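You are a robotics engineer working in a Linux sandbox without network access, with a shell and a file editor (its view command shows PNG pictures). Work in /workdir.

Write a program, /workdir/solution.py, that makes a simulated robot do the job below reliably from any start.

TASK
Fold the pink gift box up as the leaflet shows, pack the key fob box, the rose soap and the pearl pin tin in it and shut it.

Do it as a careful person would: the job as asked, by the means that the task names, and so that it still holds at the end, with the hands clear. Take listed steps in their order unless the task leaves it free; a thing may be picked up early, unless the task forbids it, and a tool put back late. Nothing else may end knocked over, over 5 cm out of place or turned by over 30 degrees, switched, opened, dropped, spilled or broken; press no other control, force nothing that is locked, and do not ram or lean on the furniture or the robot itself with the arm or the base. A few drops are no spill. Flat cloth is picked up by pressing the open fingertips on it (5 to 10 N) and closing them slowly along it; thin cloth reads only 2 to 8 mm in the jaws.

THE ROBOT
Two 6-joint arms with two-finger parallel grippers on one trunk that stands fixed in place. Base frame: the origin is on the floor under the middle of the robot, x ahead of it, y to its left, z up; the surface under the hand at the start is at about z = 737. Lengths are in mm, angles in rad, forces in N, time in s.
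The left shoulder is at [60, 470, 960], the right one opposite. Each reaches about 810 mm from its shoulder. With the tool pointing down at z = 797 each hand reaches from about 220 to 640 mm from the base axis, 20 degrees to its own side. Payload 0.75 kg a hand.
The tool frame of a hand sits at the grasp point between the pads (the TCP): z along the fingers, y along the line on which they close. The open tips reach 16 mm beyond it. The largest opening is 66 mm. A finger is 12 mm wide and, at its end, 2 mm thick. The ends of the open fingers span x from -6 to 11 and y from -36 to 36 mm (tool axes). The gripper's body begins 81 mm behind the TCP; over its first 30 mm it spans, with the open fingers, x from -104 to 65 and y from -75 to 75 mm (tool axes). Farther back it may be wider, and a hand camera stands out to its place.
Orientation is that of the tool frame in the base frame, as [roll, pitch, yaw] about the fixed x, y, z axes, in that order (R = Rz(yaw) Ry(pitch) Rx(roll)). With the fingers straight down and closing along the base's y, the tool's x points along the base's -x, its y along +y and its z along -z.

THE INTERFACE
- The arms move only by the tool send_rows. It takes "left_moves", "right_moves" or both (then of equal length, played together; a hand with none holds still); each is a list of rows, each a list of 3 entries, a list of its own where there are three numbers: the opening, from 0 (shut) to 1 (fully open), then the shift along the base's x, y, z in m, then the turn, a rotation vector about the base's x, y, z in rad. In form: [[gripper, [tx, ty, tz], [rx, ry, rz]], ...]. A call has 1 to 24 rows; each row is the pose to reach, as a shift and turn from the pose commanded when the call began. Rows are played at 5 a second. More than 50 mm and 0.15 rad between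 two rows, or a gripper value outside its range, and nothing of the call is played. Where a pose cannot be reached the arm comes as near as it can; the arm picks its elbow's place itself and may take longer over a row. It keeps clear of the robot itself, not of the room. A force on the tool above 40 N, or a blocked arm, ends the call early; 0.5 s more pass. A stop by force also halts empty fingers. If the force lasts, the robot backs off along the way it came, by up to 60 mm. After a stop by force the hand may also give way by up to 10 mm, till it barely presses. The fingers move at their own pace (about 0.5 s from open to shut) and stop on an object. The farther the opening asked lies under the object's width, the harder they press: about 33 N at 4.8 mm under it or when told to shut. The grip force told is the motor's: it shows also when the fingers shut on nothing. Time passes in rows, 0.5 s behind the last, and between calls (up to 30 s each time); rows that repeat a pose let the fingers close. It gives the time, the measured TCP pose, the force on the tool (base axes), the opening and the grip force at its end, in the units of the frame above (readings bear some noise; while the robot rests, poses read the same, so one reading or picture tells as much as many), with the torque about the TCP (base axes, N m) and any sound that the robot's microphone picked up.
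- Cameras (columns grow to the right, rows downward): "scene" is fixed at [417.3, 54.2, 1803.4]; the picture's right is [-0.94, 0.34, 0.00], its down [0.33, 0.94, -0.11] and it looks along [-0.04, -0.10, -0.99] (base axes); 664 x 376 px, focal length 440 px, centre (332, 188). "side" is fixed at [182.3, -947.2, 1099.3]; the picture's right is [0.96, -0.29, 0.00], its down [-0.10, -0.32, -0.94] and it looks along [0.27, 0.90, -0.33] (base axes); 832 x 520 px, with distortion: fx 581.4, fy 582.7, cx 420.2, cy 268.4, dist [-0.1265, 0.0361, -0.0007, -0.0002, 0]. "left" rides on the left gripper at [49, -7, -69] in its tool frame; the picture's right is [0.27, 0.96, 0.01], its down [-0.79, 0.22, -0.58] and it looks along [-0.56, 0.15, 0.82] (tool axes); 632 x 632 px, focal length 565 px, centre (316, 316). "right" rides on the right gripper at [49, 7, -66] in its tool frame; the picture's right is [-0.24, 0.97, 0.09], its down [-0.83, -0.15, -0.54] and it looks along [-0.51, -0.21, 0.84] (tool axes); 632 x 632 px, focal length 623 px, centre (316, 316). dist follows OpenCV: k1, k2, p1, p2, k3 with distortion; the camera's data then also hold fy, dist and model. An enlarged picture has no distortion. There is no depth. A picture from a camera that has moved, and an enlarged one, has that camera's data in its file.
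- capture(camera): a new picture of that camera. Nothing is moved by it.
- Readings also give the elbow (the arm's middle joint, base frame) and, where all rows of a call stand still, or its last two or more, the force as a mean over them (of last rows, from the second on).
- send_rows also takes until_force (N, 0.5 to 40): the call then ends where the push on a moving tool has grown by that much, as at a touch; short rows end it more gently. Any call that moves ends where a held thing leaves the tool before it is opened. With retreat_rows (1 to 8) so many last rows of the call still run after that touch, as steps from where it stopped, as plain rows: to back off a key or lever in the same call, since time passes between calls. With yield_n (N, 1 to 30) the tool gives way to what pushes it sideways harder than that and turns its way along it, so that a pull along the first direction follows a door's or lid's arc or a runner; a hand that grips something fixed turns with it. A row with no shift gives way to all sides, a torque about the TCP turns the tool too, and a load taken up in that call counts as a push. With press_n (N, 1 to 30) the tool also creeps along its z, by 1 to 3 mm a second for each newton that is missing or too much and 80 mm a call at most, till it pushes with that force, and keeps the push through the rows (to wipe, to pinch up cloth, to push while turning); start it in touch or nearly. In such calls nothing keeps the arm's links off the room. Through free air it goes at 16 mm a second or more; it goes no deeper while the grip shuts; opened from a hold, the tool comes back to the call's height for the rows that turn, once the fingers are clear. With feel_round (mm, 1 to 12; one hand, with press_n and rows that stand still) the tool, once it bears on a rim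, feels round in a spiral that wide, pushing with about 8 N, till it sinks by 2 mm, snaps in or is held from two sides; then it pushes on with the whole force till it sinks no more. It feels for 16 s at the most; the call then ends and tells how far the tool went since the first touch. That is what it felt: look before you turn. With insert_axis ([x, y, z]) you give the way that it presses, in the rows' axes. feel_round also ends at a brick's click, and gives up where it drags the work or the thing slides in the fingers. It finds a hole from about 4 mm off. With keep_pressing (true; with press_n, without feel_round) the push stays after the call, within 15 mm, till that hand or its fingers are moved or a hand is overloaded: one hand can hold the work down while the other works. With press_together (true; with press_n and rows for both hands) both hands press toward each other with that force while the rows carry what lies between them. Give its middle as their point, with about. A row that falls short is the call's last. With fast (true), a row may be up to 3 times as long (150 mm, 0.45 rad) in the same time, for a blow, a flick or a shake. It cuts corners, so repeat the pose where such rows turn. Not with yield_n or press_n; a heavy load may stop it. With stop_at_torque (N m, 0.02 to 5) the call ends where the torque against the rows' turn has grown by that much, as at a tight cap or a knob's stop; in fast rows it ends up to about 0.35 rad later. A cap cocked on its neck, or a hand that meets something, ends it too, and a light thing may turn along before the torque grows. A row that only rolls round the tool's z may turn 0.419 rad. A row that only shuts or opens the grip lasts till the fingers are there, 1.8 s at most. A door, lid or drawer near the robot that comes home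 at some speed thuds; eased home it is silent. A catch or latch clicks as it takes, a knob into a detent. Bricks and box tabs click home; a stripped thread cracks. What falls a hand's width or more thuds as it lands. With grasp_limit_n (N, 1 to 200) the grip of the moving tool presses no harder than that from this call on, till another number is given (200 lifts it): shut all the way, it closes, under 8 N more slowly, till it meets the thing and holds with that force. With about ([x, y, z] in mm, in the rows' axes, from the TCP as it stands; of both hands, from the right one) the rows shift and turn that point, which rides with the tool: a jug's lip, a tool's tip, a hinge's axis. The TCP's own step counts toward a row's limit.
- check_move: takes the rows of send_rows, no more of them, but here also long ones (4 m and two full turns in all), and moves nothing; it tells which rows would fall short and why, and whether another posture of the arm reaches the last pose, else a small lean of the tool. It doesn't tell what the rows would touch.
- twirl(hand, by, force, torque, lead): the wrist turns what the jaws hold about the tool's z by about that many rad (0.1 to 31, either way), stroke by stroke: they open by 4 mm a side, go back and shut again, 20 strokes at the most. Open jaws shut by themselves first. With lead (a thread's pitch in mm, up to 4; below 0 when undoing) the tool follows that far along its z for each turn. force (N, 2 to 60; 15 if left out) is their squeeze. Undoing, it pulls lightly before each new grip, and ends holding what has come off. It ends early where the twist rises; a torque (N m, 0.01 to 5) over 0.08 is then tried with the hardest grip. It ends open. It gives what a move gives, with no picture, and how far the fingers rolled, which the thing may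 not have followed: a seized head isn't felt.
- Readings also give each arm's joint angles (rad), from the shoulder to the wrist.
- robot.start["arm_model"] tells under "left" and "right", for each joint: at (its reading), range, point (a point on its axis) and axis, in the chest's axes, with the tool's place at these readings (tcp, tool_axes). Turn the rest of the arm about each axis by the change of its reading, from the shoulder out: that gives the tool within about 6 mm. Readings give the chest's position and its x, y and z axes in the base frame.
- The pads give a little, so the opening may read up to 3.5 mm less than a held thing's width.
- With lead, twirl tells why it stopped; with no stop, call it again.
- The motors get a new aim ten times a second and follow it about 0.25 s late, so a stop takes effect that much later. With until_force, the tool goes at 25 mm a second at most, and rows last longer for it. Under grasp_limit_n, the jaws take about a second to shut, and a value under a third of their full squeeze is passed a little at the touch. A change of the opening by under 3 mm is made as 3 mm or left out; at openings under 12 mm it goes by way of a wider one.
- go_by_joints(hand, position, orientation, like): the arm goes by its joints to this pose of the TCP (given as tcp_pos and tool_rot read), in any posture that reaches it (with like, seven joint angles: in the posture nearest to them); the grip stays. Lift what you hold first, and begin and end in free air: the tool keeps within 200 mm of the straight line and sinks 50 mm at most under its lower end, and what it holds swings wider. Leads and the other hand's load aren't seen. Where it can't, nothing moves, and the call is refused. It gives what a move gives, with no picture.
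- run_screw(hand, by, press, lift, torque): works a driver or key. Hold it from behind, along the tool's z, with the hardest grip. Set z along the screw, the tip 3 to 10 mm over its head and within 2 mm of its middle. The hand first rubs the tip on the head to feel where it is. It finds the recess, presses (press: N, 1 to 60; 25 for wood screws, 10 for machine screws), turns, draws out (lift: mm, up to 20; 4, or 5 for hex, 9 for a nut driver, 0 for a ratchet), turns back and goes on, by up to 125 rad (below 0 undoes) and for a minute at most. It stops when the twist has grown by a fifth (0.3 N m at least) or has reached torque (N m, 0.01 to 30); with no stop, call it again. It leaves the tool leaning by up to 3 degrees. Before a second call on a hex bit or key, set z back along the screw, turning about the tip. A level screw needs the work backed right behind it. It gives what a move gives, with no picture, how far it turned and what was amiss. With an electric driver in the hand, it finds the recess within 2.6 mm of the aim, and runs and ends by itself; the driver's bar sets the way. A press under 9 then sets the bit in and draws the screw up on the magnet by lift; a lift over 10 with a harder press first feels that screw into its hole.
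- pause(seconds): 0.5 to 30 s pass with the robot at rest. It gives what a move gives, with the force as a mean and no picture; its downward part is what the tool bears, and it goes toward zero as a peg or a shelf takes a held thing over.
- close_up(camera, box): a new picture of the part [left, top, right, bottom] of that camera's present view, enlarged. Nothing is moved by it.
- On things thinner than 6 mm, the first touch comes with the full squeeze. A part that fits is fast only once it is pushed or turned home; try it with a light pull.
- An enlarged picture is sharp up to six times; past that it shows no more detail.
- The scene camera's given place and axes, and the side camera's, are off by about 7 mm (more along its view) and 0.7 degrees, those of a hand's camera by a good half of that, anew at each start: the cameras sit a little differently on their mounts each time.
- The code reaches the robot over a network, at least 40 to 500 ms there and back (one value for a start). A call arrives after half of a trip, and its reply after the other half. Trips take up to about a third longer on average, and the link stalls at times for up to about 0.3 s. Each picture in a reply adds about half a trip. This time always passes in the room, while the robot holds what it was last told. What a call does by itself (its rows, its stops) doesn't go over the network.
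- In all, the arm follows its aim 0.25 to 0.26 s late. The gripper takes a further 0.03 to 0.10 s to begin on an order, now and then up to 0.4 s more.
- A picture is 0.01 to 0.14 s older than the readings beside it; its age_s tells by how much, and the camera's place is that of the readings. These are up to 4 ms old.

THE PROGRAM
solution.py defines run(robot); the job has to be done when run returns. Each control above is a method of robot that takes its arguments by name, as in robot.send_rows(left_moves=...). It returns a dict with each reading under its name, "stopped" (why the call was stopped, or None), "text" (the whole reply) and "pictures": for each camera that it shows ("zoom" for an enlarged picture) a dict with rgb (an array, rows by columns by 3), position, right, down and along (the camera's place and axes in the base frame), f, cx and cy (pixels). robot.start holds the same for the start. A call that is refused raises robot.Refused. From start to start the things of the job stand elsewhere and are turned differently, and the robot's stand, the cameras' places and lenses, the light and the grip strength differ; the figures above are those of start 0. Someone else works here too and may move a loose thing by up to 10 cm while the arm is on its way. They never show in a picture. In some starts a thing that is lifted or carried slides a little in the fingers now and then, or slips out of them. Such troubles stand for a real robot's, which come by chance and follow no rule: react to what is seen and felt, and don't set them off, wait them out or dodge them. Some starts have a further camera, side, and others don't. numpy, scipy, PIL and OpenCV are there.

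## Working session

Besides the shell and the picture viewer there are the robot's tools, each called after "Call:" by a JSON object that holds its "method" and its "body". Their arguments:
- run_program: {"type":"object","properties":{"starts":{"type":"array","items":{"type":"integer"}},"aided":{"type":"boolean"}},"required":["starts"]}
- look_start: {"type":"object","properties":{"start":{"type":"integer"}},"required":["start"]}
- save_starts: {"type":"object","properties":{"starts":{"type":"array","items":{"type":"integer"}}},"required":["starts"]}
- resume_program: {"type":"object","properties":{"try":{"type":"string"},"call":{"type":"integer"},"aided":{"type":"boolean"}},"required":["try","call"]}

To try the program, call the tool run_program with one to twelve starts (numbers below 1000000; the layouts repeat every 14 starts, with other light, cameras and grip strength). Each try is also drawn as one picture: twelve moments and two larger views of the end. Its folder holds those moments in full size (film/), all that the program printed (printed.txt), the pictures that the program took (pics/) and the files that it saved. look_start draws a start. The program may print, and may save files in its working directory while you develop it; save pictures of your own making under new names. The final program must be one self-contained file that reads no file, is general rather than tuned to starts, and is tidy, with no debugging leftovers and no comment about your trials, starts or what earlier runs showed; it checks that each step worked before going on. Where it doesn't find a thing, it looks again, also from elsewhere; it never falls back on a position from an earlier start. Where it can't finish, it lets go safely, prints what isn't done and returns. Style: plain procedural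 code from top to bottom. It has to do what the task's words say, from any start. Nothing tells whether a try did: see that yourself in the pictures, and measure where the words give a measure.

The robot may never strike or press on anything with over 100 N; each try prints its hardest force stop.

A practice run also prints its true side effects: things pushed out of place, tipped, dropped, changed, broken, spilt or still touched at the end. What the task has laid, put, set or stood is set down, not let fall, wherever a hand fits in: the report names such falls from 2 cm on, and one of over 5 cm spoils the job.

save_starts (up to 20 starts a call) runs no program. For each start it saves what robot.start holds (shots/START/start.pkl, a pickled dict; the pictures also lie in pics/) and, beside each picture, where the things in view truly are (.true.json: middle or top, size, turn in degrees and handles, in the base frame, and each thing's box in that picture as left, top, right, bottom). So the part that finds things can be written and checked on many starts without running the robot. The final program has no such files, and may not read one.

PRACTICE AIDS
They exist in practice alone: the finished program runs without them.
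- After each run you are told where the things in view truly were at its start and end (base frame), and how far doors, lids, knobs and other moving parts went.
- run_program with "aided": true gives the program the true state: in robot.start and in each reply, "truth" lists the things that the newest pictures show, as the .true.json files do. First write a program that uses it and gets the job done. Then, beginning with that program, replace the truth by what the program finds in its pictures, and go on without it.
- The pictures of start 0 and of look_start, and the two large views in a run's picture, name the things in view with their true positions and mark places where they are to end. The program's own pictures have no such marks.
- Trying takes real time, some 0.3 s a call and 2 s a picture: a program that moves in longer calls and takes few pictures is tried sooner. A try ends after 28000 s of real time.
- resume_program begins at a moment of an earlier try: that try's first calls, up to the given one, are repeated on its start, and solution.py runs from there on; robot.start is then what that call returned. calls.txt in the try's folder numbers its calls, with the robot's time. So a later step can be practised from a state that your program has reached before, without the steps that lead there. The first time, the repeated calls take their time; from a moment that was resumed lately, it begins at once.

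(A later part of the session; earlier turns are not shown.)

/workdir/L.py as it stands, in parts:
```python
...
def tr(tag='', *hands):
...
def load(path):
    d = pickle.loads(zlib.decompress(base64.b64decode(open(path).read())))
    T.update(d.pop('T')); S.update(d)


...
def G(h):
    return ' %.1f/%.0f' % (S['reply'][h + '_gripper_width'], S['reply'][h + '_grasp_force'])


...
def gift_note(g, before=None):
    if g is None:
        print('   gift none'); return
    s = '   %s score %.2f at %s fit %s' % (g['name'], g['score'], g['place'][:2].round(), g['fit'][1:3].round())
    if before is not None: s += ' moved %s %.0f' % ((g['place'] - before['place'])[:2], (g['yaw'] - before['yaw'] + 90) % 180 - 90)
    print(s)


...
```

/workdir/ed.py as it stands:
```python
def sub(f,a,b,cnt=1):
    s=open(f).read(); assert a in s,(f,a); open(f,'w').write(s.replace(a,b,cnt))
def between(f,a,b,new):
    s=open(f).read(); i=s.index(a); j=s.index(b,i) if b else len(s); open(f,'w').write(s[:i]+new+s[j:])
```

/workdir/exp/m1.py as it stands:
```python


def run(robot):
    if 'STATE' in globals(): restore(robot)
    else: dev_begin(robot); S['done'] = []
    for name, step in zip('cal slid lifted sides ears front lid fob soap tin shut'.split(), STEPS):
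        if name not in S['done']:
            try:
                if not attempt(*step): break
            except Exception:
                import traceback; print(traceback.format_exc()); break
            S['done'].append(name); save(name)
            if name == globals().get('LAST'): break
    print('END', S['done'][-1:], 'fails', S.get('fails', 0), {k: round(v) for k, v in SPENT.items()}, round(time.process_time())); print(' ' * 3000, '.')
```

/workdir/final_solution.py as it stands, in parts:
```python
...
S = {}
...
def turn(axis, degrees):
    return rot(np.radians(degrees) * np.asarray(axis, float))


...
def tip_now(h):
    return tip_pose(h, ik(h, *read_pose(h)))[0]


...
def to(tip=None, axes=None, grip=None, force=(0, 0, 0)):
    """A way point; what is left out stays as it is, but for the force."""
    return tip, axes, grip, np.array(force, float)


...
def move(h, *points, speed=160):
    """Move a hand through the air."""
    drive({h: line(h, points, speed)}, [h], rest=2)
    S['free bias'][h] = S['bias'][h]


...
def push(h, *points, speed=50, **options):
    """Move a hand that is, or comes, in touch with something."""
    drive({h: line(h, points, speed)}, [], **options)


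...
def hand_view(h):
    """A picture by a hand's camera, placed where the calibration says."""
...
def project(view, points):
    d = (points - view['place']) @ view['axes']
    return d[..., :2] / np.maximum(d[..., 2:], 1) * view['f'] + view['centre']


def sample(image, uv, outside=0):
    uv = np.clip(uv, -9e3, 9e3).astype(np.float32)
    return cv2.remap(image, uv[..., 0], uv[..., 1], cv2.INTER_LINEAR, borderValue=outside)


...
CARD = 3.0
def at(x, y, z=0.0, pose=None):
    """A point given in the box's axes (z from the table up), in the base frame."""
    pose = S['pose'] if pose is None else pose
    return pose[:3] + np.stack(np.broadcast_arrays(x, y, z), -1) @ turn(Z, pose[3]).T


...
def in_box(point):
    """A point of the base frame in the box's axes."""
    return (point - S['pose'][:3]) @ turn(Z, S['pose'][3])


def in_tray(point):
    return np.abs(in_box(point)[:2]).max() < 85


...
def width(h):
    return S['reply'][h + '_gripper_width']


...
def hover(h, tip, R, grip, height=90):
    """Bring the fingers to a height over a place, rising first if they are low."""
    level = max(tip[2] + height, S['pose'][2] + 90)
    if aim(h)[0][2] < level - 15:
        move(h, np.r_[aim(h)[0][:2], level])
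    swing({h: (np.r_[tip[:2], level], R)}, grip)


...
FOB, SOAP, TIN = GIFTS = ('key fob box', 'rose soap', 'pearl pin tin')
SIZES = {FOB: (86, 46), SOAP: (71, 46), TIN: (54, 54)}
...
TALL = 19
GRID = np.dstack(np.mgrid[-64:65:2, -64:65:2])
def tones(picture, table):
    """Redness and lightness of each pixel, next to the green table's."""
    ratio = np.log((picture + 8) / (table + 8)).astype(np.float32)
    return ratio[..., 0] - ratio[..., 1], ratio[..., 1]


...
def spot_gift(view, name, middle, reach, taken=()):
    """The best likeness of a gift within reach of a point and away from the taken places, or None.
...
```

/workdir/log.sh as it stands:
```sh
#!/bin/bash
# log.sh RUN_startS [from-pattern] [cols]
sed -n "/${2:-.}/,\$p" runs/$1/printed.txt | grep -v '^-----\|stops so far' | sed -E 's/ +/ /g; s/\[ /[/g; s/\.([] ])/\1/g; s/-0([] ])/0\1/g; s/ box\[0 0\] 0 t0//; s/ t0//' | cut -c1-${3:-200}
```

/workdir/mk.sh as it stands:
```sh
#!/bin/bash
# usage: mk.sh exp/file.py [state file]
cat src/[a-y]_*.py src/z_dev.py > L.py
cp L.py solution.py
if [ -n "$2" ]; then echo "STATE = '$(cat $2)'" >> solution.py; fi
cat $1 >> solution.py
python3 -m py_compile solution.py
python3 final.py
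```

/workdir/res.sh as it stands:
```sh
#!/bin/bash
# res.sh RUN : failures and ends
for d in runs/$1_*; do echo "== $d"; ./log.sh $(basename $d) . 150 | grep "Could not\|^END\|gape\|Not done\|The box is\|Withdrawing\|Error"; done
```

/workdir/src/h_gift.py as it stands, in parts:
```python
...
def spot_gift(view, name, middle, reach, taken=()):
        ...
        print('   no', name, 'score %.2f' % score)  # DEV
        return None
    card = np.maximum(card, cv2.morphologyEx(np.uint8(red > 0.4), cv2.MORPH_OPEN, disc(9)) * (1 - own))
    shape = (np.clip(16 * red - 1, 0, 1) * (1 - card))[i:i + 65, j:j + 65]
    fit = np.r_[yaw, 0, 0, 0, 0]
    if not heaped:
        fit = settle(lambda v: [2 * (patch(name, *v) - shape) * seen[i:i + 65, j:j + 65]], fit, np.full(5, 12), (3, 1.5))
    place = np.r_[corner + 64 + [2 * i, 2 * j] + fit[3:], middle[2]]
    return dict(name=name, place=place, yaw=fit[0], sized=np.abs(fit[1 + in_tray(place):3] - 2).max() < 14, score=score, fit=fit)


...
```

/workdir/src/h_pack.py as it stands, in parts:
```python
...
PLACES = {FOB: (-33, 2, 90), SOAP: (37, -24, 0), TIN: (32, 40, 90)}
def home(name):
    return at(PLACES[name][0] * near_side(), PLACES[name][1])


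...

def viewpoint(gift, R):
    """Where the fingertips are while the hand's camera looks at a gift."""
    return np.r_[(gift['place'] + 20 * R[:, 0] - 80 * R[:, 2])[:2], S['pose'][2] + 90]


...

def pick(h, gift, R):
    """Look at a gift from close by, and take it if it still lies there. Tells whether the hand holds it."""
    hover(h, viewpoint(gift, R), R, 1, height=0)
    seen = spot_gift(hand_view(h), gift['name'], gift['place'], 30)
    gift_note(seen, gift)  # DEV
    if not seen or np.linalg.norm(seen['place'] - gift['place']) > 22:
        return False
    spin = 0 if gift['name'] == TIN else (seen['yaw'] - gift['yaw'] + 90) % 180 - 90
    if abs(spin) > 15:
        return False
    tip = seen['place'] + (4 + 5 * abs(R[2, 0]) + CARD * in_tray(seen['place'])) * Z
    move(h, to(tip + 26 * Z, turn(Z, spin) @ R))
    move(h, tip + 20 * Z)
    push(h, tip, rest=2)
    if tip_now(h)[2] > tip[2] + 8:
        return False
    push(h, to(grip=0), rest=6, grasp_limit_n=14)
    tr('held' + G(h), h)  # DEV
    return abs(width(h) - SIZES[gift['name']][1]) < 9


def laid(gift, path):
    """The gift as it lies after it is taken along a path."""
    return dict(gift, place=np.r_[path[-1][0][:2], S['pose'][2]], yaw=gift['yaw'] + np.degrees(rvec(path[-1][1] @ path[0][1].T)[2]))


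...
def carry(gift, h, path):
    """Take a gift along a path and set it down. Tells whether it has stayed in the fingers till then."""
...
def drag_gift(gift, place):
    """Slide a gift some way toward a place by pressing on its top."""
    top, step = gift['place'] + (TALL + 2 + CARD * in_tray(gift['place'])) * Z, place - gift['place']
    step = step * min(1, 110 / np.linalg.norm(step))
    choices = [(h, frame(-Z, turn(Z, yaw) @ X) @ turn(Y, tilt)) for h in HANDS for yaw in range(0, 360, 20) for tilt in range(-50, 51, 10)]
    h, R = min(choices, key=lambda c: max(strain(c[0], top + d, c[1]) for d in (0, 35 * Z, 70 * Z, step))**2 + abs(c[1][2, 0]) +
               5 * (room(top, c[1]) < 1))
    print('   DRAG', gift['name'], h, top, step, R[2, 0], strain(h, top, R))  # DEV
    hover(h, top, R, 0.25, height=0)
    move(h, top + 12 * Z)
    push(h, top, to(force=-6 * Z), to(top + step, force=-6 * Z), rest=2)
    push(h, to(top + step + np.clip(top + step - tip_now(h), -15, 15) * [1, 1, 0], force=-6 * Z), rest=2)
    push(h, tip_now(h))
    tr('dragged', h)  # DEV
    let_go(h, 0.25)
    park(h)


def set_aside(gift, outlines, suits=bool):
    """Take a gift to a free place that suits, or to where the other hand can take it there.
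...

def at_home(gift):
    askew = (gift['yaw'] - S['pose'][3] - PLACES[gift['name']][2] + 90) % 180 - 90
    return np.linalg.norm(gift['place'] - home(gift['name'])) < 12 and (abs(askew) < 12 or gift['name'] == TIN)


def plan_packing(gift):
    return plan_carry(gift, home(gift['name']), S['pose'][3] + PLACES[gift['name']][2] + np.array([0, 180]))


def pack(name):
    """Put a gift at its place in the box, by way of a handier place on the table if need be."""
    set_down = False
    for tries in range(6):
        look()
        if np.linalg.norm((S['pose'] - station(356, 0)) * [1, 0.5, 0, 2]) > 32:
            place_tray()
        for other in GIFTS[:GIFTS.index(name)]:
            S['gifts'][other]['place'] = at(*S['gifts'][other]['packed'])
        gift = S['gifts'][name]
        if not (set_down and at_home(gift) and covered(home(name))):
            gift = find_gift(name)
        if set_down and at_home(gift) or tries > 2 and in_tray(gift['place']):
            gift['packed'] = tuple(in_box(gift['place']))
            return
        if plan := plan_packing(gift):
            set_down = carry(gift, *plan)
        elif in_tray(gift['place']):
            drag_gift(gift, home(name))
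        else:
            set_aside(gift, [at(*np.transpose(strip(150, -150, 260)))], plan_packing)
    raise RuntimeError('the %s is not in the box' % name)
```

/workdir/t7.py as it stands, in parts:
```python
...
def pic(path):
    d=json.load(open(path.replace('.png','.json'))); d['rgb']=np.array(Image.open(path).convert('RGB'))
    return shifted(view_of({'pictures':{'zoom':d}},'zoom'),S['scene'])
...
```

View /workdir/v/a.png

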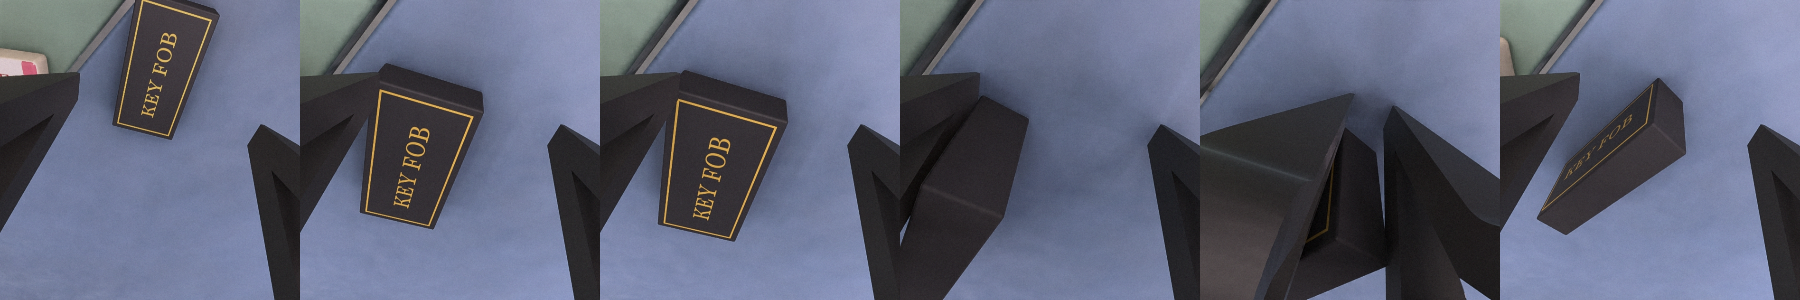

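```bash
cd /workdir && cat > e.py <<'E'
from ed import *
f='src/h_pack.py'
between(f,"def pick(h, gift, R):","def laid(",'''def still_there(h, gift, slack):
    """The gift as a hand's camera shows it, or None if that is not about where and how it lay."""
    seen = spot_gift(hand_view(h), gift['name'], gift['place'], 30)
    gift_note(seen, gift)  # DEV
    if seen and np.linalg.norm(seen['place'] - gift['place']) < slack and abs(askew(seen, gift['yaw'])) < 15:
        return seen
    return None


def pick(h, gift, R):
    """Look at a gift from above and from close by, and take it if it still lies there. Tells whether the hand holds it."""
    hover(h, viewpoint(gift, R), R, 1, height=0)
    if not (seen := still_there(h, gift, 22)):
        return False
    tip, R = seen['place'] + (4 + 5 * abs(R[2, 0]) + CARD * in_tray(seen['place'])) * Z, turn(Z, askew(seen, gift['yaw'])) @ R
    move(h, to(tip + 28 * Z, R))
    move(h, tip + 23 * Z)
    if not still_there(h, seen, 14):
        return False
    push(h, tip, rest=2)
    if tip_now(h)[2] > tip[2] + 8:
        return False
    push(h, to(grip=0), rest=6, grasp_limit_n=14)
    tr('held' + G(h), h)  # DEV
    if abs(width(h) - TALL) < 8 and not in_tray(tip):  # it stands on its edge: tip it over, away from the box
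        push(h, to(grip=0.5), to(), tip + 30 * Z, tip + 30 * Z + 45 * R[:, 1] * np.sign(R[:, 1] @ (tip - at(0, 0))))
        return False
    return abs(width(h) - SIZES[gift['name']][1]) < 9


''')
sub(f,'''def viewpoint(gift, R):''','''def askew(gift, yaw):
    """By how many degrees a gift is turned from this yaw."""
    return 0 if gift['name'] == TIN else (gift['yaw'] - yaw + 90) % 180 - 90


def viewpoint(gift, R):''')
between(f,"def at_home(gift):","def plan_packing",'''def at_home(gift):
    return np.linalg.norm(gift['place'] - home(gift['name'])) < 12 and abs(askew(gift, S['pose'][3] + PLACES[gift['name']][2])) < 12


''')
between(f,"        if set_down and at_home(gift) or tries","            set_aside(gift, [at(",'''        plan = None if set_down and at_home(gift) else plan_packing(gift)
        if in_tray(gift['place']) and (tries > 2 or not plan):
            gift['packed'] = tuple(in_box(gift['place']))
            return
        if plan:
            set_down = carry(gift, *plan)
        else:
''')
sub(f,"(TALL + 2 + CARD * in_tray(gift['place'])) * Z","(TALL + 2) * Z")
sub(f,'''    push(h, to(top + step + np.clip(top + step - tip_now(h), -15, 15) * [1, 1, 0], force=-6 * Z), rest=2)
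''','')
E
python3 e.py; ./mk.sh exp/m1.py; cat t7.py | head -20; cat > t12.py <<'E'
from t7 import *
import glob,L
load('runs/089_start43/lid.state')
for f in (sorted(glob.glob('runs/089_start43/pics/*_scene.png'))[-1], sorted(glob.glob('runs/089_start43/pics/*_zoom.png'))[-2]):
    v=pic(f)
    for mid,reach in ((np.r_[450,0,S['pose'][2]],(320,560)),(np.r_[380,130,S['pose'][2]],14)):
        g=spot_gift(v,FOB,mid,reach); print(f,g)
    c=sample(v['rgb'],project(v,np.r_[380,135,S['pose'][2]+40]+GRID@[X,Y]/5)).reshape(-1,3); c=np.median(c,axis=0); print(c,S['table']['scene'],tones(c,S['table']['scene']))
E
python3 t12.py
```

```text
from L import *
import json,sys
from PIL import Image
def pic(path):
    d=json.load(open(path.replace('.png','.json'))); d['rgb']=np.array(Image.open(path).convert('RGB'))
    return shifted(view_of({'pictures':{'zoom':d}},'zoom'),S['scene'])
if __name__=='__main__':
    load('runs/%s/%s.state'%(sys.argv[1],sys.argv[2]))
    v=pic('runs/%s/pics/%s_zoom.png'%(sys.argv[1],sys.argv[3]))
    print(S['pose'],fit_box(v,[]),S['pose'])
    card=card_cues(v)[0]; im=v['rgb'].astype(np.uint8).copy()
    im[cv2.morphologyEx(np.uint8(draw_box(v,S['pose'],S['angle'])>0),cv2.MORPH_GRADIENT,np.ones((2,2)))>0]=(255,255,0)
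    cv2.imwrite('v/a.png',cv2.resize(np.hstack([im[...,::-1],np.dstack([np.uint8(127+127*card)]*3)]),None,fx=.7,fy=.7,interpolation=cv2.INTER_AREA))
runs/089_start43/pics/910_scene.png {'name': 'key fob box', 'place': array([383.4, 133.2, 736.6]), 'yaw': np.float64(98.53213771620862), 'sized': np.False_, 'score': np.float32(0.7937985), 'fit': array([ 98.5, -15.4,   4.3,   1.4,  -2.8])}
runs/089_start43/pics/910_scene.png {'name': 'key fob box', 'place': array([383.4, 133.2, 736.6]), 'yaw': np.float64(98.53213771620862), 'sized': np.False_, 'score': np.float32(0.7937986), 'fit': array([ 98.5, -15.4,   4.3,   1.4,  -2.8])}
[51.7 48.8 48.8] [127.3 151.4 133. ] (np.float32(0.21463704), array(-1., dtype=float32))
runs/089_start43/pics/926_zoom.png {'name': 'key fob box', 'place': array([383.2, 133.6, 736.6]), 'yaw': np.float64(97.05767776286523), 'sized': np.False_, 'score': np.float32(0.79484534), 'fit': array([ 97.1, -14.1,   3.5,   1.2,  -4.4])}
runs/089_start43/pics/926_zoom.png {'name': 'key fob box', 'place': array([383.2, 133.6, 736.6]), 'yaw': np.float64(97.05767776286523), 'sized': np.False_, 'score': np.float32(0.7948455), 'fit': array([ 97.1, -14.1,   3.5,   1.2,  -4.4])}
[47.8 45.2 49.2] [127.3 151.4 133. ] (np.float32(0.21258116), array(-1.1, dtype=float32))
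```

```bash
cd /workdir && python3 - <<'E'
from ed import *
sub('src/d_cal.py','''def in_tray(point):
    return np.abs(in_box(point)[:2]).max() < 85''','''def in_tray(point, margin=0):
    return np.abs(in_box(point)[:2]).max() < 85 + margin''')
sub('src/h_gift.py','''    return dict(name=name, place=place, yaw=fit[0], sized=np.abs(fit[1 + in_tray(place):3] - 2).max() < 14, score=score, fit=fit)''',
'''    sized = np.abs(fit[1 + in_tray(place, 65):3] - 2).max() < 14  # one that leans on a wall looks shorter
    return dict(name=name, place=place, yaw=fit[0], sized=sized, score=score, fit=fit)''')
E
./mk.sh exp/m1.py; grep -n "score=score" final_solution.py; cat final.py
```

```text
"""Builds the tidy program into final_solution.py and checks its global names."""
import glob,re,dis,builtins,sys,ast
src='\n\n\n'.join(open(f).read().strip('\n') for f in sorted(glob.glob('src/[a-y]_*.py')))+'\n'
src=''.join(l for l in src.splitlines(True) if not l.rstrip().endswith('# DEV'))
src=src.replace(', score=score, fit=fit','')
open('final_solution.py','w').write(src)
ns={}; code=compile(src,'final_solution.py','exec'); exec(code,ns)
used=set()
def walk(c):
    for i in dis.get_instructions(c):
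        if i.opname in('LOAD_GLOBAL','LOAD_NAME'):
            used.add(i.argval)
            if i.argval not in ns and not hasattr(builtins,i.argval): print('UNDEFINED',i.argval,'in',c.co_name)
    for k in c.co_consts:
        if hasattr(k,'co_code'): walk(k)
walk(code)
un=[k for k in ns if k not in used and not k.startswith('__') and k!='run']
if un: print('unused',un)
```

Call:
{"method": "run_program", "body": {"starts": [28,100006,200009,300012,400002,500005,600008], "aided": true}}

```text
start 28: the program ran to its end; ended at 1114 s after 508 calls; force stops 0; side effects: none; picture: runs/091_start28/film.png
truly, at the start (base frame, mm): pink gift box middle [371.0, -136.0, 738.0], turned 165.0 degrees; key fob box middle [333.0, 129.0, 747.0], turned -150.0 degrees; pink gift box inside top [371.0, -138.0, 740.0], turned 165.0 degrees; rose soap middle [409.0, 252.0, 747.0], turned 127.0 degrees; pearl pin tin middle [434.0, 153.0, 746.0], turned -42.0 degrees; pink gift box back wall middle [343.0, -241.0, 738.0], turned to -0.0 degrees (shut 90.0, open 0.0); pink gift box left side middle [480.0, -166.0, 738.0], turned to -0.0 degrees (shut 90.0, open 0.0); pink gift box left back ear middle [452.0, -269.0, 738.0], turned to 0.0 degrees (shut 90.0, open 0.0); pink gift box right side middle [262.0, -106.0, 738.0], turned to -0.0 degrees (shut 90.0, open 0.0); pink gift box inner wall middle [415.0, 26.0, 738.0], turned to -0.0 degrees (shut 90.0, open 0.0); pink gift box right back ear middle [234.0, -210.0, 738.0], turned to 0.0 degrees (shut 90.0, open 0.0); pink gift box front wall middle [399.0, -32.0, 738.0], turned to -0.0 degrees (shut 90.0, open 0.0); pink gift box wall top middle [407.0, -3.0, 738.0], turned to -0.0 degrees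 (shut 90.0, open 0.0); pink gift box lid middle [316.0, -340.0, 738.0], turned to 0.0 degrees (shut 90.0, open 0.0); pink gift box left front ear middle [508.0, -62.0, 738.0], turned to -0.0 degrees (shut 90.0, open 0.0); pink gift box right front ear middle [290.0, -3.0, 738.0], turned to -0.0 degrees (shut 90.0, open 0.0)
truly, at the end (base frame, mm): pink gift box middle [345.0, 11.0, 738.0], turned -178.0 degrees; key fob box middle [380.0, 11.0, 750.0], turned -88.0 degrees; pink gift box inside top [345.0, 9.0, 740.0], turned -178.0 degrees; rose soap middle [306.0, 35.0, 750.0], turned -179.0 degrees; pearl pin tin middle [313.0, -25.0, 749.0], turned -62.0 degrees; grey plug middle [363.0, -670.0, 743.0], turned -1.0 degrees
truly, parts that move: pink gift box back wall turns from 90 (shut) to 0 (open) degrees: -0 at the start, -3.1 to 90.5 on the way, 89.4 at the end; pink gift box left side turns from 90 (shut) to 0 (open) degrees: -0 at the start, -0 to 157.2 on the way, 89.7 at the end; pink gift box left back ear turns from 90 (shut) to 0 (open) degrees: 0 at the start, -55.1 to 155 on the way, 89.6 at the end; pink gift box right side turns from 90 (shut) to 0 (open) degrees: -0 at the start, -0 to 158.9 on the way, 89.3 at the end; pink gift box inner wall turns from 90 (shut) to 0 (open) degrees: -0 at the start, -0 to 131.7 on the way, 102.7 at the end; pink gift box right back ear turns from 90 (shut) to 0 (open) degrees: 0 at the start, -63.4 to 153.7 on the way, 89.6 at the end; pink gift box front wall turns from 90 (shut) to 0 (open) degrees: -0 at the start, -4.4 to 90.6 on the way, 89.6 at the end; pink gift box wall top turns from 90 (shut) to 0 (open) degrees: -0 at the start, -0.1 to 80.2 on the way, 76.4 at the end
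                                                                                                                                                                                                                                                                                                                                                                                                                                                                                                                                                                                                                                                                                                                                                                                                                                                                                                                                                                                                                                                                                                                                                                                                                                                                                                                                                                                                                                                                                                                                                                                                                                                                                                                                                                                                                                                                                                                                                                                                                                                                                                                                                                                                                                                                                                                                                                                                                                                                                                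                                                                                                  .

start 100006: the program ran to its end; ended at 1078 s after 472 calls; force stops 0; side effects: none; picture: runs/091_start100006/film.png
truly, at the start (base frame, mm): pink gift box middle [395.0, -13.0, 735.0], turned -179.0 degrees; key fob box middle [404.0, 385.0, 743.0], turned 174.0 degrees; pink gift box inside top [395.0, -15.0, 737.0], turned -179.0 degrees; rose soap middle [523.0, 276.0, 743.0], turned -164.0 degrees; pearl pin tin middle [252.0, 241.0, 743.0], turned 58.0 degrees; pink gift box right side middle [282.0, -16.0, 735.0], turned to -0.0 degrees (shut 90.0, open 0.0); pink gift box right front ear middle [280.0, 92.0, 735.0], turned to -0.0 degrees (shut 90.0, open 0.0); pink gift box right back ear middle [284.0, -123.0, 735.0], turned to 0.0 degrees (shut 90.0, open 0.0); pink gift box front wall middle [393.0, 95.0, 735.0], turned to -0.0 degrees (shut 90.0, open 0.0); pink gift box wall top middle [392.0, 125.0, 735.0], turned to -0.0 degrees (shut 90.0, open 0.0); pink gift box back wall middle [397.0, -121.0, 735.0], turned to -0.0 degrees (shut 90.0, open 0.0); pink gift box inner wall middle [391.0, 154.0, 735.0], turned to -0.0 degrees (shut 90.0, open 0.0); pink gift box left side middle [508.0, -11.0, 735.0], turned to -0.0 degrees (shut 90.0, open 0.0); pink gift box right lid wing middle [297.0, -230.0, 735.0], turned to 0.0 degrees (shut 90.0, open 0.0); pink gift box left front ear middle [506.0, 97.0, 735.0], turned to -0.0 degrees (shut 90.0, open 0.0); pink gift box lid middle [399.0, -224.0, 735.0], turned to 0.0 degrees (shut 90.0, open 0.0)
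truly, at the end (base frame, mm): pink gift box middle [361.0, 11.0, 735.0], turned -178.0 degrees; key fob box middle [394.0, 7.0, 746.0], turned -89.0 degrees; pink gift box inside top [361.0, 9.0, 737.0], turned -178.0 degrees; rose soap middle [319.0, 35.0, 746.0], turned -179.0 degrees; pearl pin tin middle [330.0, -31.0, 746.0], turned 129.0 degrees; grey plug middle [339.0, -504.0, 740.0], turned 1.0 degrees
truly, parts that move: pink gift box right side turns from 90 (shut) to 0 (open) degrees: -0 at the start, -0 to 152.6 on the way, 89.4 at the end; pink gift box right front ear turns from 90 (shut) to 0 (open) degrees: -0 at the start, -39.7 to 156.4 on the way, 89.6 at the end; pink gift box right back ear turns from 90 (shut) to 0 (open) degrees: 0 at the start, -40 to 157.4 on the way, 89.6 at the end; pink gift box front wall turns from 90 (shut) to 0 (open) degrees: -0 at the start, -2.3 to 90.6 on the way, 89.6 at the end; pink gift box wall top turns from 90 (shut) to 0 (open) degrees: -0 at the start, -0 to 80.8 on the way, 76.2 at the end; pink gift box back wall turns from 90 (shut) to 0 (open) degrees: -0 at the start, -1.9 to 90.5 on the way, 89.5 at the end; pink gift box inner wall turns from 90 (shut) to 0 (open) degrees: -0 at the start, -0 to 131.8 on the way, 102.8 at the end; pink gift box left side turns from 90 (shut) to 0 (open) degrees: -0 at the start, -0 to 157 on the way, 89.9 at the end
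                                                                                                                                                                                                                                                                                                                                                                                                                                                                                                                                                                                                                                                                                                                                                                                                                                                                                                                                                                                                                                                                                                                                                                                                                                                                                                                                                                                                                                                                                                                                                                                                                                                                                                                                                                                                                                                                                                                                                                                                                                                                                                                                                                                                                                                                                                                                                                                                                                                                                                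                                                                                                  .

start 200009: the program ran to its end; ended at 1042 s after 515 calls; force stops 0; side effects: none; picture: runs/091_start200009/film.png
truly, at the start (base frame, mm): pink gift box middle [409.0, -80.0, 735.0], turned 147.0 degrees; key fob box middle [277.0, 271.0, 743.0], turned 112.0 degrees; pink gift box inside top [409.0, -82.0, 736.0], turned 147.0 degrees; rose soap middle [412.0, 236.0, 743.0], turned -78.0 degrees; pearl pin tin middle [502.0, 215.0, 743.0], turned 73.0 degrees; pink gift box right back ear middle [256.0, -109.0, 735.0], turned to 0.0 degrees (shut 90.0, open 0.0); pink gift box right front ear middle [373.0, 71.0, 735.0], turned to -0.0 degrees (shut 90.0, open 0.0); pink gift box right side middle [314.0, -19.0, 735.0], turned to -0.0 degrees (shut 90.0, open 0.0); pink gift box back wall middle [351.0, -171.0, 735.0], turned to -0.0 degrees (shut 90.0, open 0.0); pink gift box right lid wing middle [207.0, -205.0, 735.0], turned to 0.0 degrees (shut 90.0, open 0.0); pink gift box inner wall middle [500.0, 60.0, 735.0], turned to -0.0 degrees (shut 90.0, open 0.0); pink gift box wall top middle [485.0, 36.0, 735.0], turned to -0.0 degrees (shut 90.0, open 0.0); pink gift box lid middle [295.0, -258.0, 735.0], turned to 0.0 degrees (shut 90.0, open 0.0); pink gift box front wall middle [468.0, 11.0, 735.0], turned to -0.0 degrees (shut 90.0, open 0.0); pink gift box left back ear middle [446.0, -232.0, 735.0], turned to 0.0 degrees (shut 90.0, open 0.0); pink gift box left side middle [504.0, -142.0, 735.0], turned to -0.0 degrees (shut 90.0, open 0.0)
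truly, at the end (base frame, mm): pink gift box middle [355.0, 11.0, 735.0], turned -179.0 degrees; key fob box middle [388.0, 6.0, 746.0], turned -90.0 degrees; pink gift box inside top [355.0, 10.0, 736.0], turned -179.0 degrees; rose soap middle [316.0, 36.0, 746.0], turned 0.0 degrees; pearl pin tin middle [324.0, -24.0, 746.0], turned 44.0 degrees; grey plug middle [321.0, -551.0, 739.0], turned -2.0 degrees
truly, parts that move: pink gift box right back ear turns from 90 (shut) to 0 (open) degrees: 0 at the start, -44 to 153 on the way, 89.5 at the end; pink gift box right front ear turns from 90 (shut) to 0 (open) degrees: -0 at the start, -43.7 to 158.4 on the way, 89.6 at the end; pink gift box right side turns from 90 (shut) to 0 (open) degrees: -0 at the start, -0 to 153.4 on the way, 89.3 at the end; pink gift box back wall turns from 90 (shut) to 0 (open) degrees: -0 at the start, -2 to 90.5 on the way, 88.1 at the end; pink gift box right lid wing turns from 90 (shut) to 0 (open) degrees: 0 at the start, 0 to 151.2 on the way, 88 at the end; pink gift box inner wall turns from 90 (shut) to 0 (open) degrees: -0 at the start, -0 to 129.9 on the way, 102.7 at the end; pink gift box wall top turns from 90 (shut) to 0 (open) degrees: -0 at the start, -0.1 to 80.2 on the way, 76.3 at the end; pink gift box lid turns from 90 (shut) to 0 (open) degrees: 0 at the start, -4.6 to 92.4 on the way, 92.4 at the end
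                                                                                                                                                                                                                                                                                                                                                                                                                                                                                                                                                                                                                                                                                                                                                                                                                                                                                                                                                                                                                                                                                                                                                                                                                                                                                                                                                                                                                                                                                                                                                                                                                                                                                                                                                                                                                                                                                                                                                                                                                                                                                                                                                                                                                                                                                                                                                                                                                                                                                                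                                                                                                  .

start 300012: the program ran to its end; ended at 1235 s after 521 calls; force stops 0; side effects: none; picture: runs/091_start300012/film.png
truly, at the start (base frame, mm): pink gift box middle [419.0, -78.0, 734.0], turned 161.0 degrees; key fob box middle [519.0, 209.0, 742.0], turned 58.0 degrees; pink gift box inside top [419.0, -79.0, 736.0], turned 161.0 degrees; rose soap middle [421.0, 330.0, 742.0], turned 118.0 degrees; pearl pin tin middle [294.0, 162.0, 742.0], turned 143.0 degrees; pink gift box right side middle [313.0, -40.0, 734.0], turned to -0.0 degrees (shut 90.0, open 0.0); pink gift box right back ear middle [277.0, -141.0, 734.0], turned to 0.0 degrees (shut 90.0, open 0.0); pink gift box back wall middle [383.0, -180.0, 734.0], turned to -0.0 degrees (shut 90.0, open 0.0); pink gift box right front ear middle [349.0, 61.0, 734.0], turned to -0.0 degrees (shut 90.0, open 0.0); pink gift box front wall middle [456.0, 24.0, 734.0], turned to -0.0 degrees (shut 90.0, open 0.0); pink gift box wall top middle [466.0, 53.0, 734.0], turned to -0.0 degrees (shut 90.0, open 0.0); pink gift box left side middle [526.0, -115.0, 734.0], turned to -0.0 degrees (shut 90.0, open 0.0); pink gift box right lid wing middle [251.0, -246.0, 734.0], turned to 0.0 degrees (shut 90.0, open 0.0); pink gift box lid middle [349.0, -277.0, 734.0], turned to -0.0 degrees (shut 90.0, open 0.0); pink gift box left back ear middle [490.0, -217.0, 734.0], turned to 0.0 degrees (shut 90.0, open 0.0); pink gift box inner wall middle [475.0, 80.0, 734.0], turned to -0.0 degrees (shut 90.0, open 0.0)
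truly, at the end (base frame, mm): pink gift box middle [366.0, 15.0, 734.0], turned -177.0 degrees; key fob box middle [400.0, 19.0, 745.0], turned 94.0 degrees; pink gift box inside top [366.0, 13.0, 736.0], turned -177.0 degrees; rose soap middle [327.0, 41.0, 745.0], turned -178.0 degrees; pearl pin tin middle [337.0, -18.0, 745.0], turned -172.0 degrees; grey plug middle [460.0, -582.0, 739.0], turned 5.0 degrees
truly, parts that move: pink gift box right side turns from 90 (shut) to 0 (open) degrees: -0 at the start, -0 to 149.9 on the way, 89.8 at the end; pink gift box right back ear turns from 90 (shut) to 0 (open) degrees: 0 at the start, -32.4 to 156.4 on the way, 89.5 at the end; pink gift box back wall turns from 90 (shut) to 0 (open) degrees: -0 at the start, -1.9 to 90.5 on the way, 87.7 at the end; pink gift box right front ear turns from 90 (shut) to 0 (open) degrees: -0 at the start, -32.3 to 158 on the way, 89.6 at the end; pink gift box front wall turns from 90 (shut) to 0 (open) degrees: -0 at the start, -4.5 to 90.6 on the way, 89.6 at the end; pink gift box wall top turns from 90 (shut) to 0 (open) degrees: -0 at the start, -0.1 to 80.3 on the way, 77.2 at the end; pink gift box left side turns from 90 (shut) to 0 (open) degrees: -0 at the start, -0 to 162.2 on the way, 89.7 at the end; pink gift box right lid wing turns from 90 (shut) to 0 (open) degrees: 0 at the start, 0 to 152.7 on the way, 88.1 at the end
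                                                                                                                                                                                                                                                                                                                                                                                                                                                                                                                                                                                                                                                                                                                                                                                                                                                                                                                                                                                                                                                                                                                                                                                                                                                                                                                                                                                                                                                                                                                                                                                                                                                                                                                                                                                                                                                                                                                                                                                                                                                                                                                                                                                                                                                                                                                                                                                                                                                                                                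                                                                                                  .

start 400002: the program ran to its end; ended at 1435 s after 597 calls; force stops 1, the hardest at 40 N; side effects: none; picture: runs/091_start400002/film.png
truly, at the start (base frame, mm): pink gift box middle [423.0, -93.0, 734.0], turned -143.0 degrees; key fob box middle [589.0, 160.0, 742.0], turned 51.0 degrees; pink gift box inside top [424.0, -95.0, 735.0], turned -143.0 degrees; rose soap middle [327.0, 167.0, 743.0], turned 11.0 degrees; pearl pin tin middle [529.0, 56.0, 741.0], turned -84.0 degrees; pink gift box right side middle [332.0, -161.0, 734.0], turned to 0.0 degrees (shut 90.0, open 0.0); pink gift box right back ear middle [397.0, -247.0, 734.0], turned to 0.0 degrees (shut 90.0, open 0.0); pink gift box back wall middle [488.0, -180.0, 734.0], turned to -0.0 degrees (shut 90.0, open 0.0); pink gift box right front ear middle [268.0, -75.0, 734.0], turned to -0.0 degrees (shut 90.0, open 0.0); pink gift box left front ear middle [449.0, 60.0, 734.0], turned to -0.0 degrees (shut 90.0, open 0.0); pink gift box inner wall middle [323.0, 41.0, 734.0], turned to -0.0 degrees (shut 90.0, open 0.0); pink gift box front wall middle [358.0, -7.0, 734.0], turned to -0.0 degrees (shut 90.0, open 0.0); pink gift box wall top middle [340.0, 17.0, 734.0], turned to -0.0 degrees (shut 90.0, open 0.0); pink gift box left side middle [514.0, -26.0, 734.0], turned to -0.0 degrees (shut 90.0, open 0.0); pink gift box right lid wing middle [469.0, -327.0, 734.0], turned to 0.0 degrees (shut 90.0, open 0.0); pink gift box lid middle [549.0, -263.0, 734.0], turned to 0.0 degrees (shut 90.0, open 0.0)
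truly, at the end (base frame, mm): pink gift box middle [350.0, 13.0, 734.0], turned -179.0 degrees; key fob box middle [385.0, 17.0, 745.0], turned -87.0 degrees; pink gift box inside top [350.0, 11.0, 735.0], turned -179.0 degrees; rose soap middle [311.0, 39.0, 746.0], turned 0.0 degrees; pearl pin tin middle [319.0, -23.0, 744.0], turned -133.0 degrees; grey plug middle [406.0, -715.0, 738.0], turned 0.0 degrees
truly, parts that move: pink gift box right side turns from 90 (shut) to 0 (open) degrees: 0 at the start, 0 to 154.8 on the way, 89.4 at the end; pink gift box right back ear turns from 90 (shut) to 0 (open) degrees: 0 at the start, -47.2 to 154.2 on the way, 89.5 at the end; pink gift box back wall turns from 90 (shut) to 0 (open) degrees: -0 at the start, -1.9 to 90.5 on the way, 87.7 at the end; pink gift box right front ear turns from 90 (shut) to 0 (open) degrees: -0 at the start, -47.4 to 156.5 on the way, 89.6 at the end; pink gift box left front ear turns from 90 (shut) to 0 (open) degrees: -0 at the start, -75.6 to 156.9 on the way, 89.6 at the end; pink gift box inner wall turns from 90 (shut) to 0 (open) degrees: -0 at the start, -0 to 134.3 on the way, 89.5 at the end; pink gift box front wall turns from 90 (shut) to 0 (open) degrees: -0 at the start, -2.1 to 90.6 on the way, 89.5 at the end; pink gift box wall top turns from 90 (shut) to 0 (open) degrees: -0 at the start, -0.3 to 93.6 on the way, 89.7 at the end
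                                                                                                                                                                                                                                                                                                                                                                                                                                                                                                                                                                                                                                                                                                                                                                                                                                                                                                                                                                                                                                                                                                                                                                                                                                                                                                                                                                                                                                                                                                                                                                                                                                                                                                                                                                                                                                                                                                                                                                                                                                                                                                                                                                                                                                                                                                                                                                                                                                                                                                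                                                                                                  .

start 500005: the program ran to its end; ended at 1036 s after 515 calls; force stops 0; side effects: none; picture: runs/091_start500005/film.png
truly, at the start (base frame, mm): pink gift box middle [404.0, -90.0, 733.0], turned 17.0 degrees; key fob box middle [476.0, 358.0, 741.0], turned -176.0 degrees; pink gift box inside top [404.0, -88.0, 735.0], turned 17.0 degrees; rose soap middle [387.0, 352.0, 742.0], turned -89.0 degrees; pearl pin tin middle [265.0, 401.0, 741.0], turned 35.0 degrees; pink gift box back wall middle [372.0, 13.0, 733.0], turned to -0.0 degrees (shut 90.0, open 0.0); pink gift box left back ear middle [264.0, -21.0, 733.0], turned to 0.0 degrees (shut 90.0, open 0.0); pink gift box lid middle [341.0, 112.0, 733.0], turned to 0.0 degrees (shut 90.0, open 0.0); pink gift box left side middle [296.0, -124.0, 733.0], turned to -0.0 degrees (shut 90.0, open 0.0); pink gift box right back ear middle [480.0, 47.0, 733.0], turned to 0.0 degrees (shut 90.0, open 0.0); pink gift box left lid wing middle [242.0, 84.0, 733.0], turned to 0.0 degrees (shut 90.0, open 0.0); pink gift box right side middle [512.0, -56.0, 733.0], turned to -0.0 degrees (shut 90.0, open 0.0); pink gift box right lid wing middle [438.0, 146.0, 733.0], turned to 0.0 degrees (shut 90.0, open 0.0); pink gift box front wall middle [437.0, -193.0, 733.0], turned to -0.0 degrees (shut 90.0, open 0.0); pink gift box lid flap middle [311.0, 205.0, 733.0], turned to 0.0 degrees (shut 90.0, open 0.0); pink gift box left front ear middle [329.0, -226.0, 733.0], turned to -0.0 degrees (shut 90.0, open 0.0)
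truly, at the end (base frame, mm): pink gift box middle [353.0, 12.0, 733.0], turned -1.0 degrees; key fob box middle [385.0, 16.0, 744.0], turned 88.0 degrees; pink gift box inside top [353.0, 14.0, 735.0], turned -1.0 degrees; rose soap middle [310.0, -9.0, 745.0], turned -1.0 degrees; pearl pin tin middle [321.0, 56.0, 744.0], turned -16.0 degrees; grey plug middle [340.0, -465.0, 738.0], turned 1.0 degrees
truly, parts that move: pink gift box back wall turns from 90 (shut) to 0 (open) degrees: -0 at the start, -2 to 90.5 on the way, 88.1 at the end; pink gift box left back ear turns from 90 (shut) to 0 (open) degrees: 0 at the start, -48.6 to 157.2 on the way, 89.6 at the end; pink gift box lid turns from 90 (shut) to 0 (open) degrees: 0 at the start, -7.4 to 92.4 on the way, 92.4 at the end; pink gift box left side turns from 90 (shut) to 0 (open) degrees: -0 at the start, -0 to 155.1 on the way, 89.3 at the end; pink gift box right back ear turns from 90 (shut) to 0 (open) degrees: 0 at the start, -54.1 to 154 on the way, 89.6 at the end; pink gift box left lid wing turns from 90 (shut) to 0 (open) degrees: 0 at the start, 0 to 150.3 on the way, 88 at the end; pink gift box right side turns from 90 (shut) to 0 (open) degrees: -0 at the start, -0 to 156.9 on the way, 89.3 at the end; pink gift box right lid wing turns from 90 (shut) to 0 (open) degrees: 0 at the start, 0 to 151.1 on the way, 88 at the end
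                                                                                                                                                                                                                                                                                                                                                                                                                                                                                                                                                                                                                                                                                                                                                                                                                                                                                                                                                                                                                                                                                                                                                                                                                                                                                                                                                                                                                                                                                                                                                                                                                                                                                                                                                                                                                                                                                                                                                                                                                                                                                                                                                                                                                                                                                                                                                                                                                                                                                                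                                                                                                  .

start 600008: the program ran to its end; ended at 1111 s after 486 calls; force stops 0; side effects: none; picture: runs/091_start600008/film.png
truly, at the start (base frame, mm): pink gift box middle [401.0, -68.0, 739.0], turned 150.0 degrees; key fob box middle [507.0, 230.0, 747.0], turned -21.0 degrees; pink gift box inside top [400.0, -70.0, 740.0], turned 150.0 degrees; rose soap middle [295.0, 312.0, 747.0], turned 125.0 degrees; pearl pin tin middle [400.0, 308.0, 746.0], turned 67.0 degrees; pink gift box right side middle [303.0, -12.0, 739.0], turned to -0.0 degrees (shut 90.0, open 0.0); pink gift box right front ear middle [357.0, 81.0, 739.0], turned to -0.0 degrees (shut 90.0, open 0.0); pink gift box front wall middle [455.0, 26.0, 739.0], turned to -0.0 degrees (shut 90.0, open 0.0); pink gift box right back ear middle [250.0, -105.0, 739.0], turned to 0.0 degrees (shut 90.0, open 0.0); pink gift box back wall middle [347.0, -162.0, 739.0], turned to -0.0 degrees (shut 90.0, open 0.0); pink gift box wall top middle [470.0, 51.0, 739.0], turned to -0.0 degrees (shut 90.0, open 0.0); pink gift box inner wall middle [485.0, 77.0, 739.0], turned to -0.0 degrees (shut 90.0, open 0.0); pink gift box left side middle [499.0, -125.0, 739.0], turned to -0.0 degrees (shut 90.0, open 0.0); pink gift box left front ear middle [553.0, -31.0, 739.0], turned to -0.0 degrees (shut 90.0, open 0.0); pink gift box left back ear middle [446.0, -218.0, 739.0], turned to 0.0 degrees (shut 90.0, open 0.0); pink gift box right lid wing middle [206.0, -204.0, 739.0], turned to 0.0 degrees (shut 90.0, open 0.0)
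truly, at the end (base frame, mm): pink gift box middle [353.0, 19.0, 739.0], turned -179.0 degrees; key fob box middle [388.0, 17.0, 750.0], turned -90.0 degrees; pink gift box inside top [353.0, 17.0, 740.0], turned -179.0 degrees; rose soap middle [314.0, 45.0, 750.0], turned -180.0 degrees; pearl pin tin middle [323.0, -21.0, 749.0], turned 78.0 degrees; grey plug middle [221.0, -563.0, 743.0], turned -6.0 degrees
truly, parts that move: pink gift box right side turns from 90 (shut) to 0 (open) degrees: -0 at the start, -0 to 152 on the way, 89.4 at the end; pink gift box right front ear turns from 90 (shut) to 0 (open) degrees: -0 at the start, -37.6 to 157.5 on the way, 89.6 at the end; pink gift box front wall turns from 90 (shut) to 0 (open) degrees: -0 at the start, -1.9 to 90.6 on the way, 89.6 at the end; pink gift box right back ear turns from 90 (shut) to 0 (open) degrees: 0 at the start, -37.9 to 156.4 on the way, 89.5 at the end; pink gift box back wall turns from 90 (shut) to 0 (open) degrees: -0 at the start, -1.9 to 90.5 on the way, 88.3 at the end; pink gift box wall top turns from 90 (shut) to 0 (open) degrees: -0 at the start, -0.1 to 80.3 on the way, 76.9 at the end; pink gift box inner wall turns from 90 (shut) to 0 (open) degrees: -0 at the start, -0 to 131.3 on the way, 102.1 at the end; pink gift box left side turns from 90 (shut) to 0 (open) degrees: -0 at the start, -0 to 153.9 on the way, 89.4 at the end
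                                                                                                                                                                                                                                                                                                                                                                                                                                                                                                                                                                                                                                                                                                                                                                                                                                                                                                                                                                                                                                                                                                                                                                                                                                                                                                                                                                                                                                                                                                                                                                                                                                                                                                                                                                                                                                                                                                                                                                                                                                                                                                                                                                                                                                                                                                                                                                                                                                                                                                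                                                                                                  .
```

```bash
cd /workdir && ./res.sh 091 | grep -v "^END" | cut -c1-130; for d in runs/091_*; do ./log.sh $(basename $d) . 170 | awk '/carry/{n=0} /moved \[.*\] -?[0-9]+$/ && !/LOOK/ || /gift none/{n++; if(n==2 || /none/) print}' | sed -E 's/ (key |rose |pearl pin )//; s/ box//; s/score //; s/at \[[^]]*\] fit //; s/moved //' | tr '\n' ';'; echo; done; ./log.sh 091_start400002 "SAVED ears" 170 | sed '/SAVED front/,$d' | grep -v " press"
```

```text
== runs/091_start100006
[470] gape 0.000 [90 95 90]
== runs/091_start200009
[514] gape 0.001 [88 92 80] box[1 1] 1
== runs/091_start28
[506] gape 0.001 [89 93 90]
== runs/091_start300012
[519] gape 0.000 [88 96 89] box[0 1] -1
== runs/091_start400002
Could not lock the front wall: a pose is out of reach
Withdrawing the right hand: a pose is out of reach
Withdrawing the left hand: stopped in row 4 (left hand): the force on the tool passed its limit at 40 N (the readings are from aft
[595] gape 0.001 [89 99 89] box[-1 0] 0
== runs/091_start500005
[513] gape 0.003 [89 101 89] box[-4 -1] 0
== runs/091_start600008
[484] gape 0.002 [87 97 89] box[-1 0] 1
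fob 0.67 [-4 1] [2.5 0.5] -0;soap 0.56 [0 3] [0.9 0.5] 1;tin 0.64 [2 2] [0.9 0.8] 0;
fob 0.65 [-3 0] [1 -1.4] -1;soap 0.69 [0 2] [0.9 -2.7] -0;tin 0.66 [1 0] [0.8 -0.1] 0;
tin 0.77 [2 1] [0.6 0.3] -0;fob 0.73 [0 4] [4 2.8] -0;fob 0.72 [0 4] [4.9 2.9] -0;soap 0.62 [7 8] [2.8 -2 ] -0;tin 0.81 [2 2] [0.8 0.7] -0;
 gift none;tin 0.96 [3 2] [0.7 0.4] -0;fob 0.76 [9 5] [1.1 2.3] 1;soap 0.97 [5 2] [1.2 -0.2] -0;tin 0.94 [3 3] [1.1 0.1] -0;
tin 0.61 [7 5] [0.9 0.1] -0; gift none;soap 0.58 [0 4] [4.3 0.8] 0;fob 0.53 [-5 2] [3.3 5.4] 0;soap 0.58 [0 5] [4.7 1.1] 1;tin 0.76 [6 5] [1.2 0.2] -0;
fob 0.60 [-1 -2] [2.3 0.9] -0;soap 0.44 [11 8] [1.8 -1.9] 0;fob 0.61 [0 -2] [4.3 1.1] -0;soap 0.57 [8 8] [1.5 -3 ] 1;tin 0.50 [4 5] [1.7 0.2] 0;
fob 0.76 [3 4] [5.2 -2.4] -0;soap 0.78 [7 5] [0 -1.2] 0;tin 0.86 [0 0] [-0.3 -1 ] -0;
SAVED ears call 276
[277] LOOK [371 -5 179] moved [0 0 0] err [-1 0 0] fw -0(~-0) in -0(~0)
[281] LOOK [371 -5 179] moved [0 0 0] err [-1 1 1]
[291] rocked 42 45.8/13 Rfe=97 Lbe=86 top=9 in=38 box[-7 3] -2 | l [-10.5 -156.7 22.6] e[-10.5 -5.1 2.3] F[11 -18 15]
[295] rocked 0 48.1/11 Rfe=86 top=0 in=16 box[-7 3] -2 | l [2.9 -163.4 2.2] e[2.9 0.8 -0.6] F[-1 2 13]
[304] rocked 42 39.3/13 Rfe=106 in=66 box[-13 6] -4 | l [-8.1 -151.6 23.3] e[-8.1 -8.2 5.9] F[11 -15 22]
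 [307] stopped in row 9 (left hand): the held thing left the tool; the commanded pose is now the measured one
[309] pinch 3.5/4 Rfe=86 in=84 box[-13 6] -4 | l [2.2 -138.4 3.6] e[2.2 -4.9 -0.3] F[6 -7 21]
[313] lifted Rs=87 fw=56 top=11 in=40 box[-21 9] -7 | l [-9.7 -104.9 54.7] e[-9.7 -7.3 -0.1] F[7 -13 5]
[316] LOOK [391 -14 173] moved [20 -9 -6] err [-1 1 0] fw 28(~26) in 45(~51)
 [326] stopped in row 3 (left hand): the held thing left the tool; the commanded pose is now the measured one
 [328] stopped in row 3 (left hand): the held thing left the tool; the commanded pose is now the measured one
[330] rolled 17.0/17[4 -0.1 -13.6] Ls=91 Rs=90 Lfe=90 Rfe=90 fw=90 top=26 in=134 | l [-8.5 -74.3 26.7] e[6.5 1.7 4.2] F[11 -7 10]
[332] pinched 8.7/25 top=54 in=124 box[-2 0] -1 | l [-12.8 -78 21.2] e[2.2 0.4 1.2] F[5 -2 9]
[336] LOOK [399 -10 172] moved [8 4 -1] err [0 1 1]
 [337] right hand out of reach, approached as far as the arm can: row 4 (row 4: the arm would meet the other arm; short by 7.0 mm and 0.0 rad)
[337] FAILED top=59 in=120 box[0 1] -1 | l [-9.1 -78.3 20.9] e[-2.6 -5.2 0.9] F[4 -3 1] | r [71.5 -63.2 82.7] e[0 0 0] F[1 7 0]
[('lock_front', 1154), ('click_tabs', 1117), ('move', 243), ('drive', 215)]
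Could not lock the front wall: a pose is out of reach
 [340] right hand out of reach, approached as far as the arm can: row 1 (row 1: the arm would meet the other arm; short by 7.0 mm and 0.017 rad)
Withdrawing the right hand: a pose is out of reach
 [342] stopped in row 4 (left hand): the force on the tool passed its limit at 40 N (the readings are from after the stop) (hand on the other arm); the commanded pose is 
Withdrawing the left hand: stopped in row 4 (left hand): the force on the tool passed its limit at 40 N (the readings are from after the stop) (hand on the other arm); th
[351] LOOK [405 -13 172] moved [6 -3 1] err [0 1 0] fw 52(~52) in 76(~77)
[356] LOOK [405 -13 172] moved [0 0 0] err [0 1 0]
[361] LOOK [375 -7 177] moved [5 1 -3] err [0 0 0]
[373] rolled 20.0/1[2 -0.2 -5.9] top=47 in=118 box[0 1] 0 | l [-13.2 -74.6 22.5] e[1.8 1.4 0 ] F[3 -3 3]
[375] pinched 8.1/25 top=58 in=121 box[0 1] 0 | l [-13.4 -77.4 21 ] e[1.6 0.9 1 ] F[-1 0 8]
[379] LOOK [375 -8 177] moved [0 -1 0] err [0 0 0]
 [412] heard: click, click
[412] click 2 13.1/0 top=94 in=87 box[0 -3] -3 | r [67.4 -79.8 55.5] e[-1.6 -1 2 ] F[1 4 31]
```

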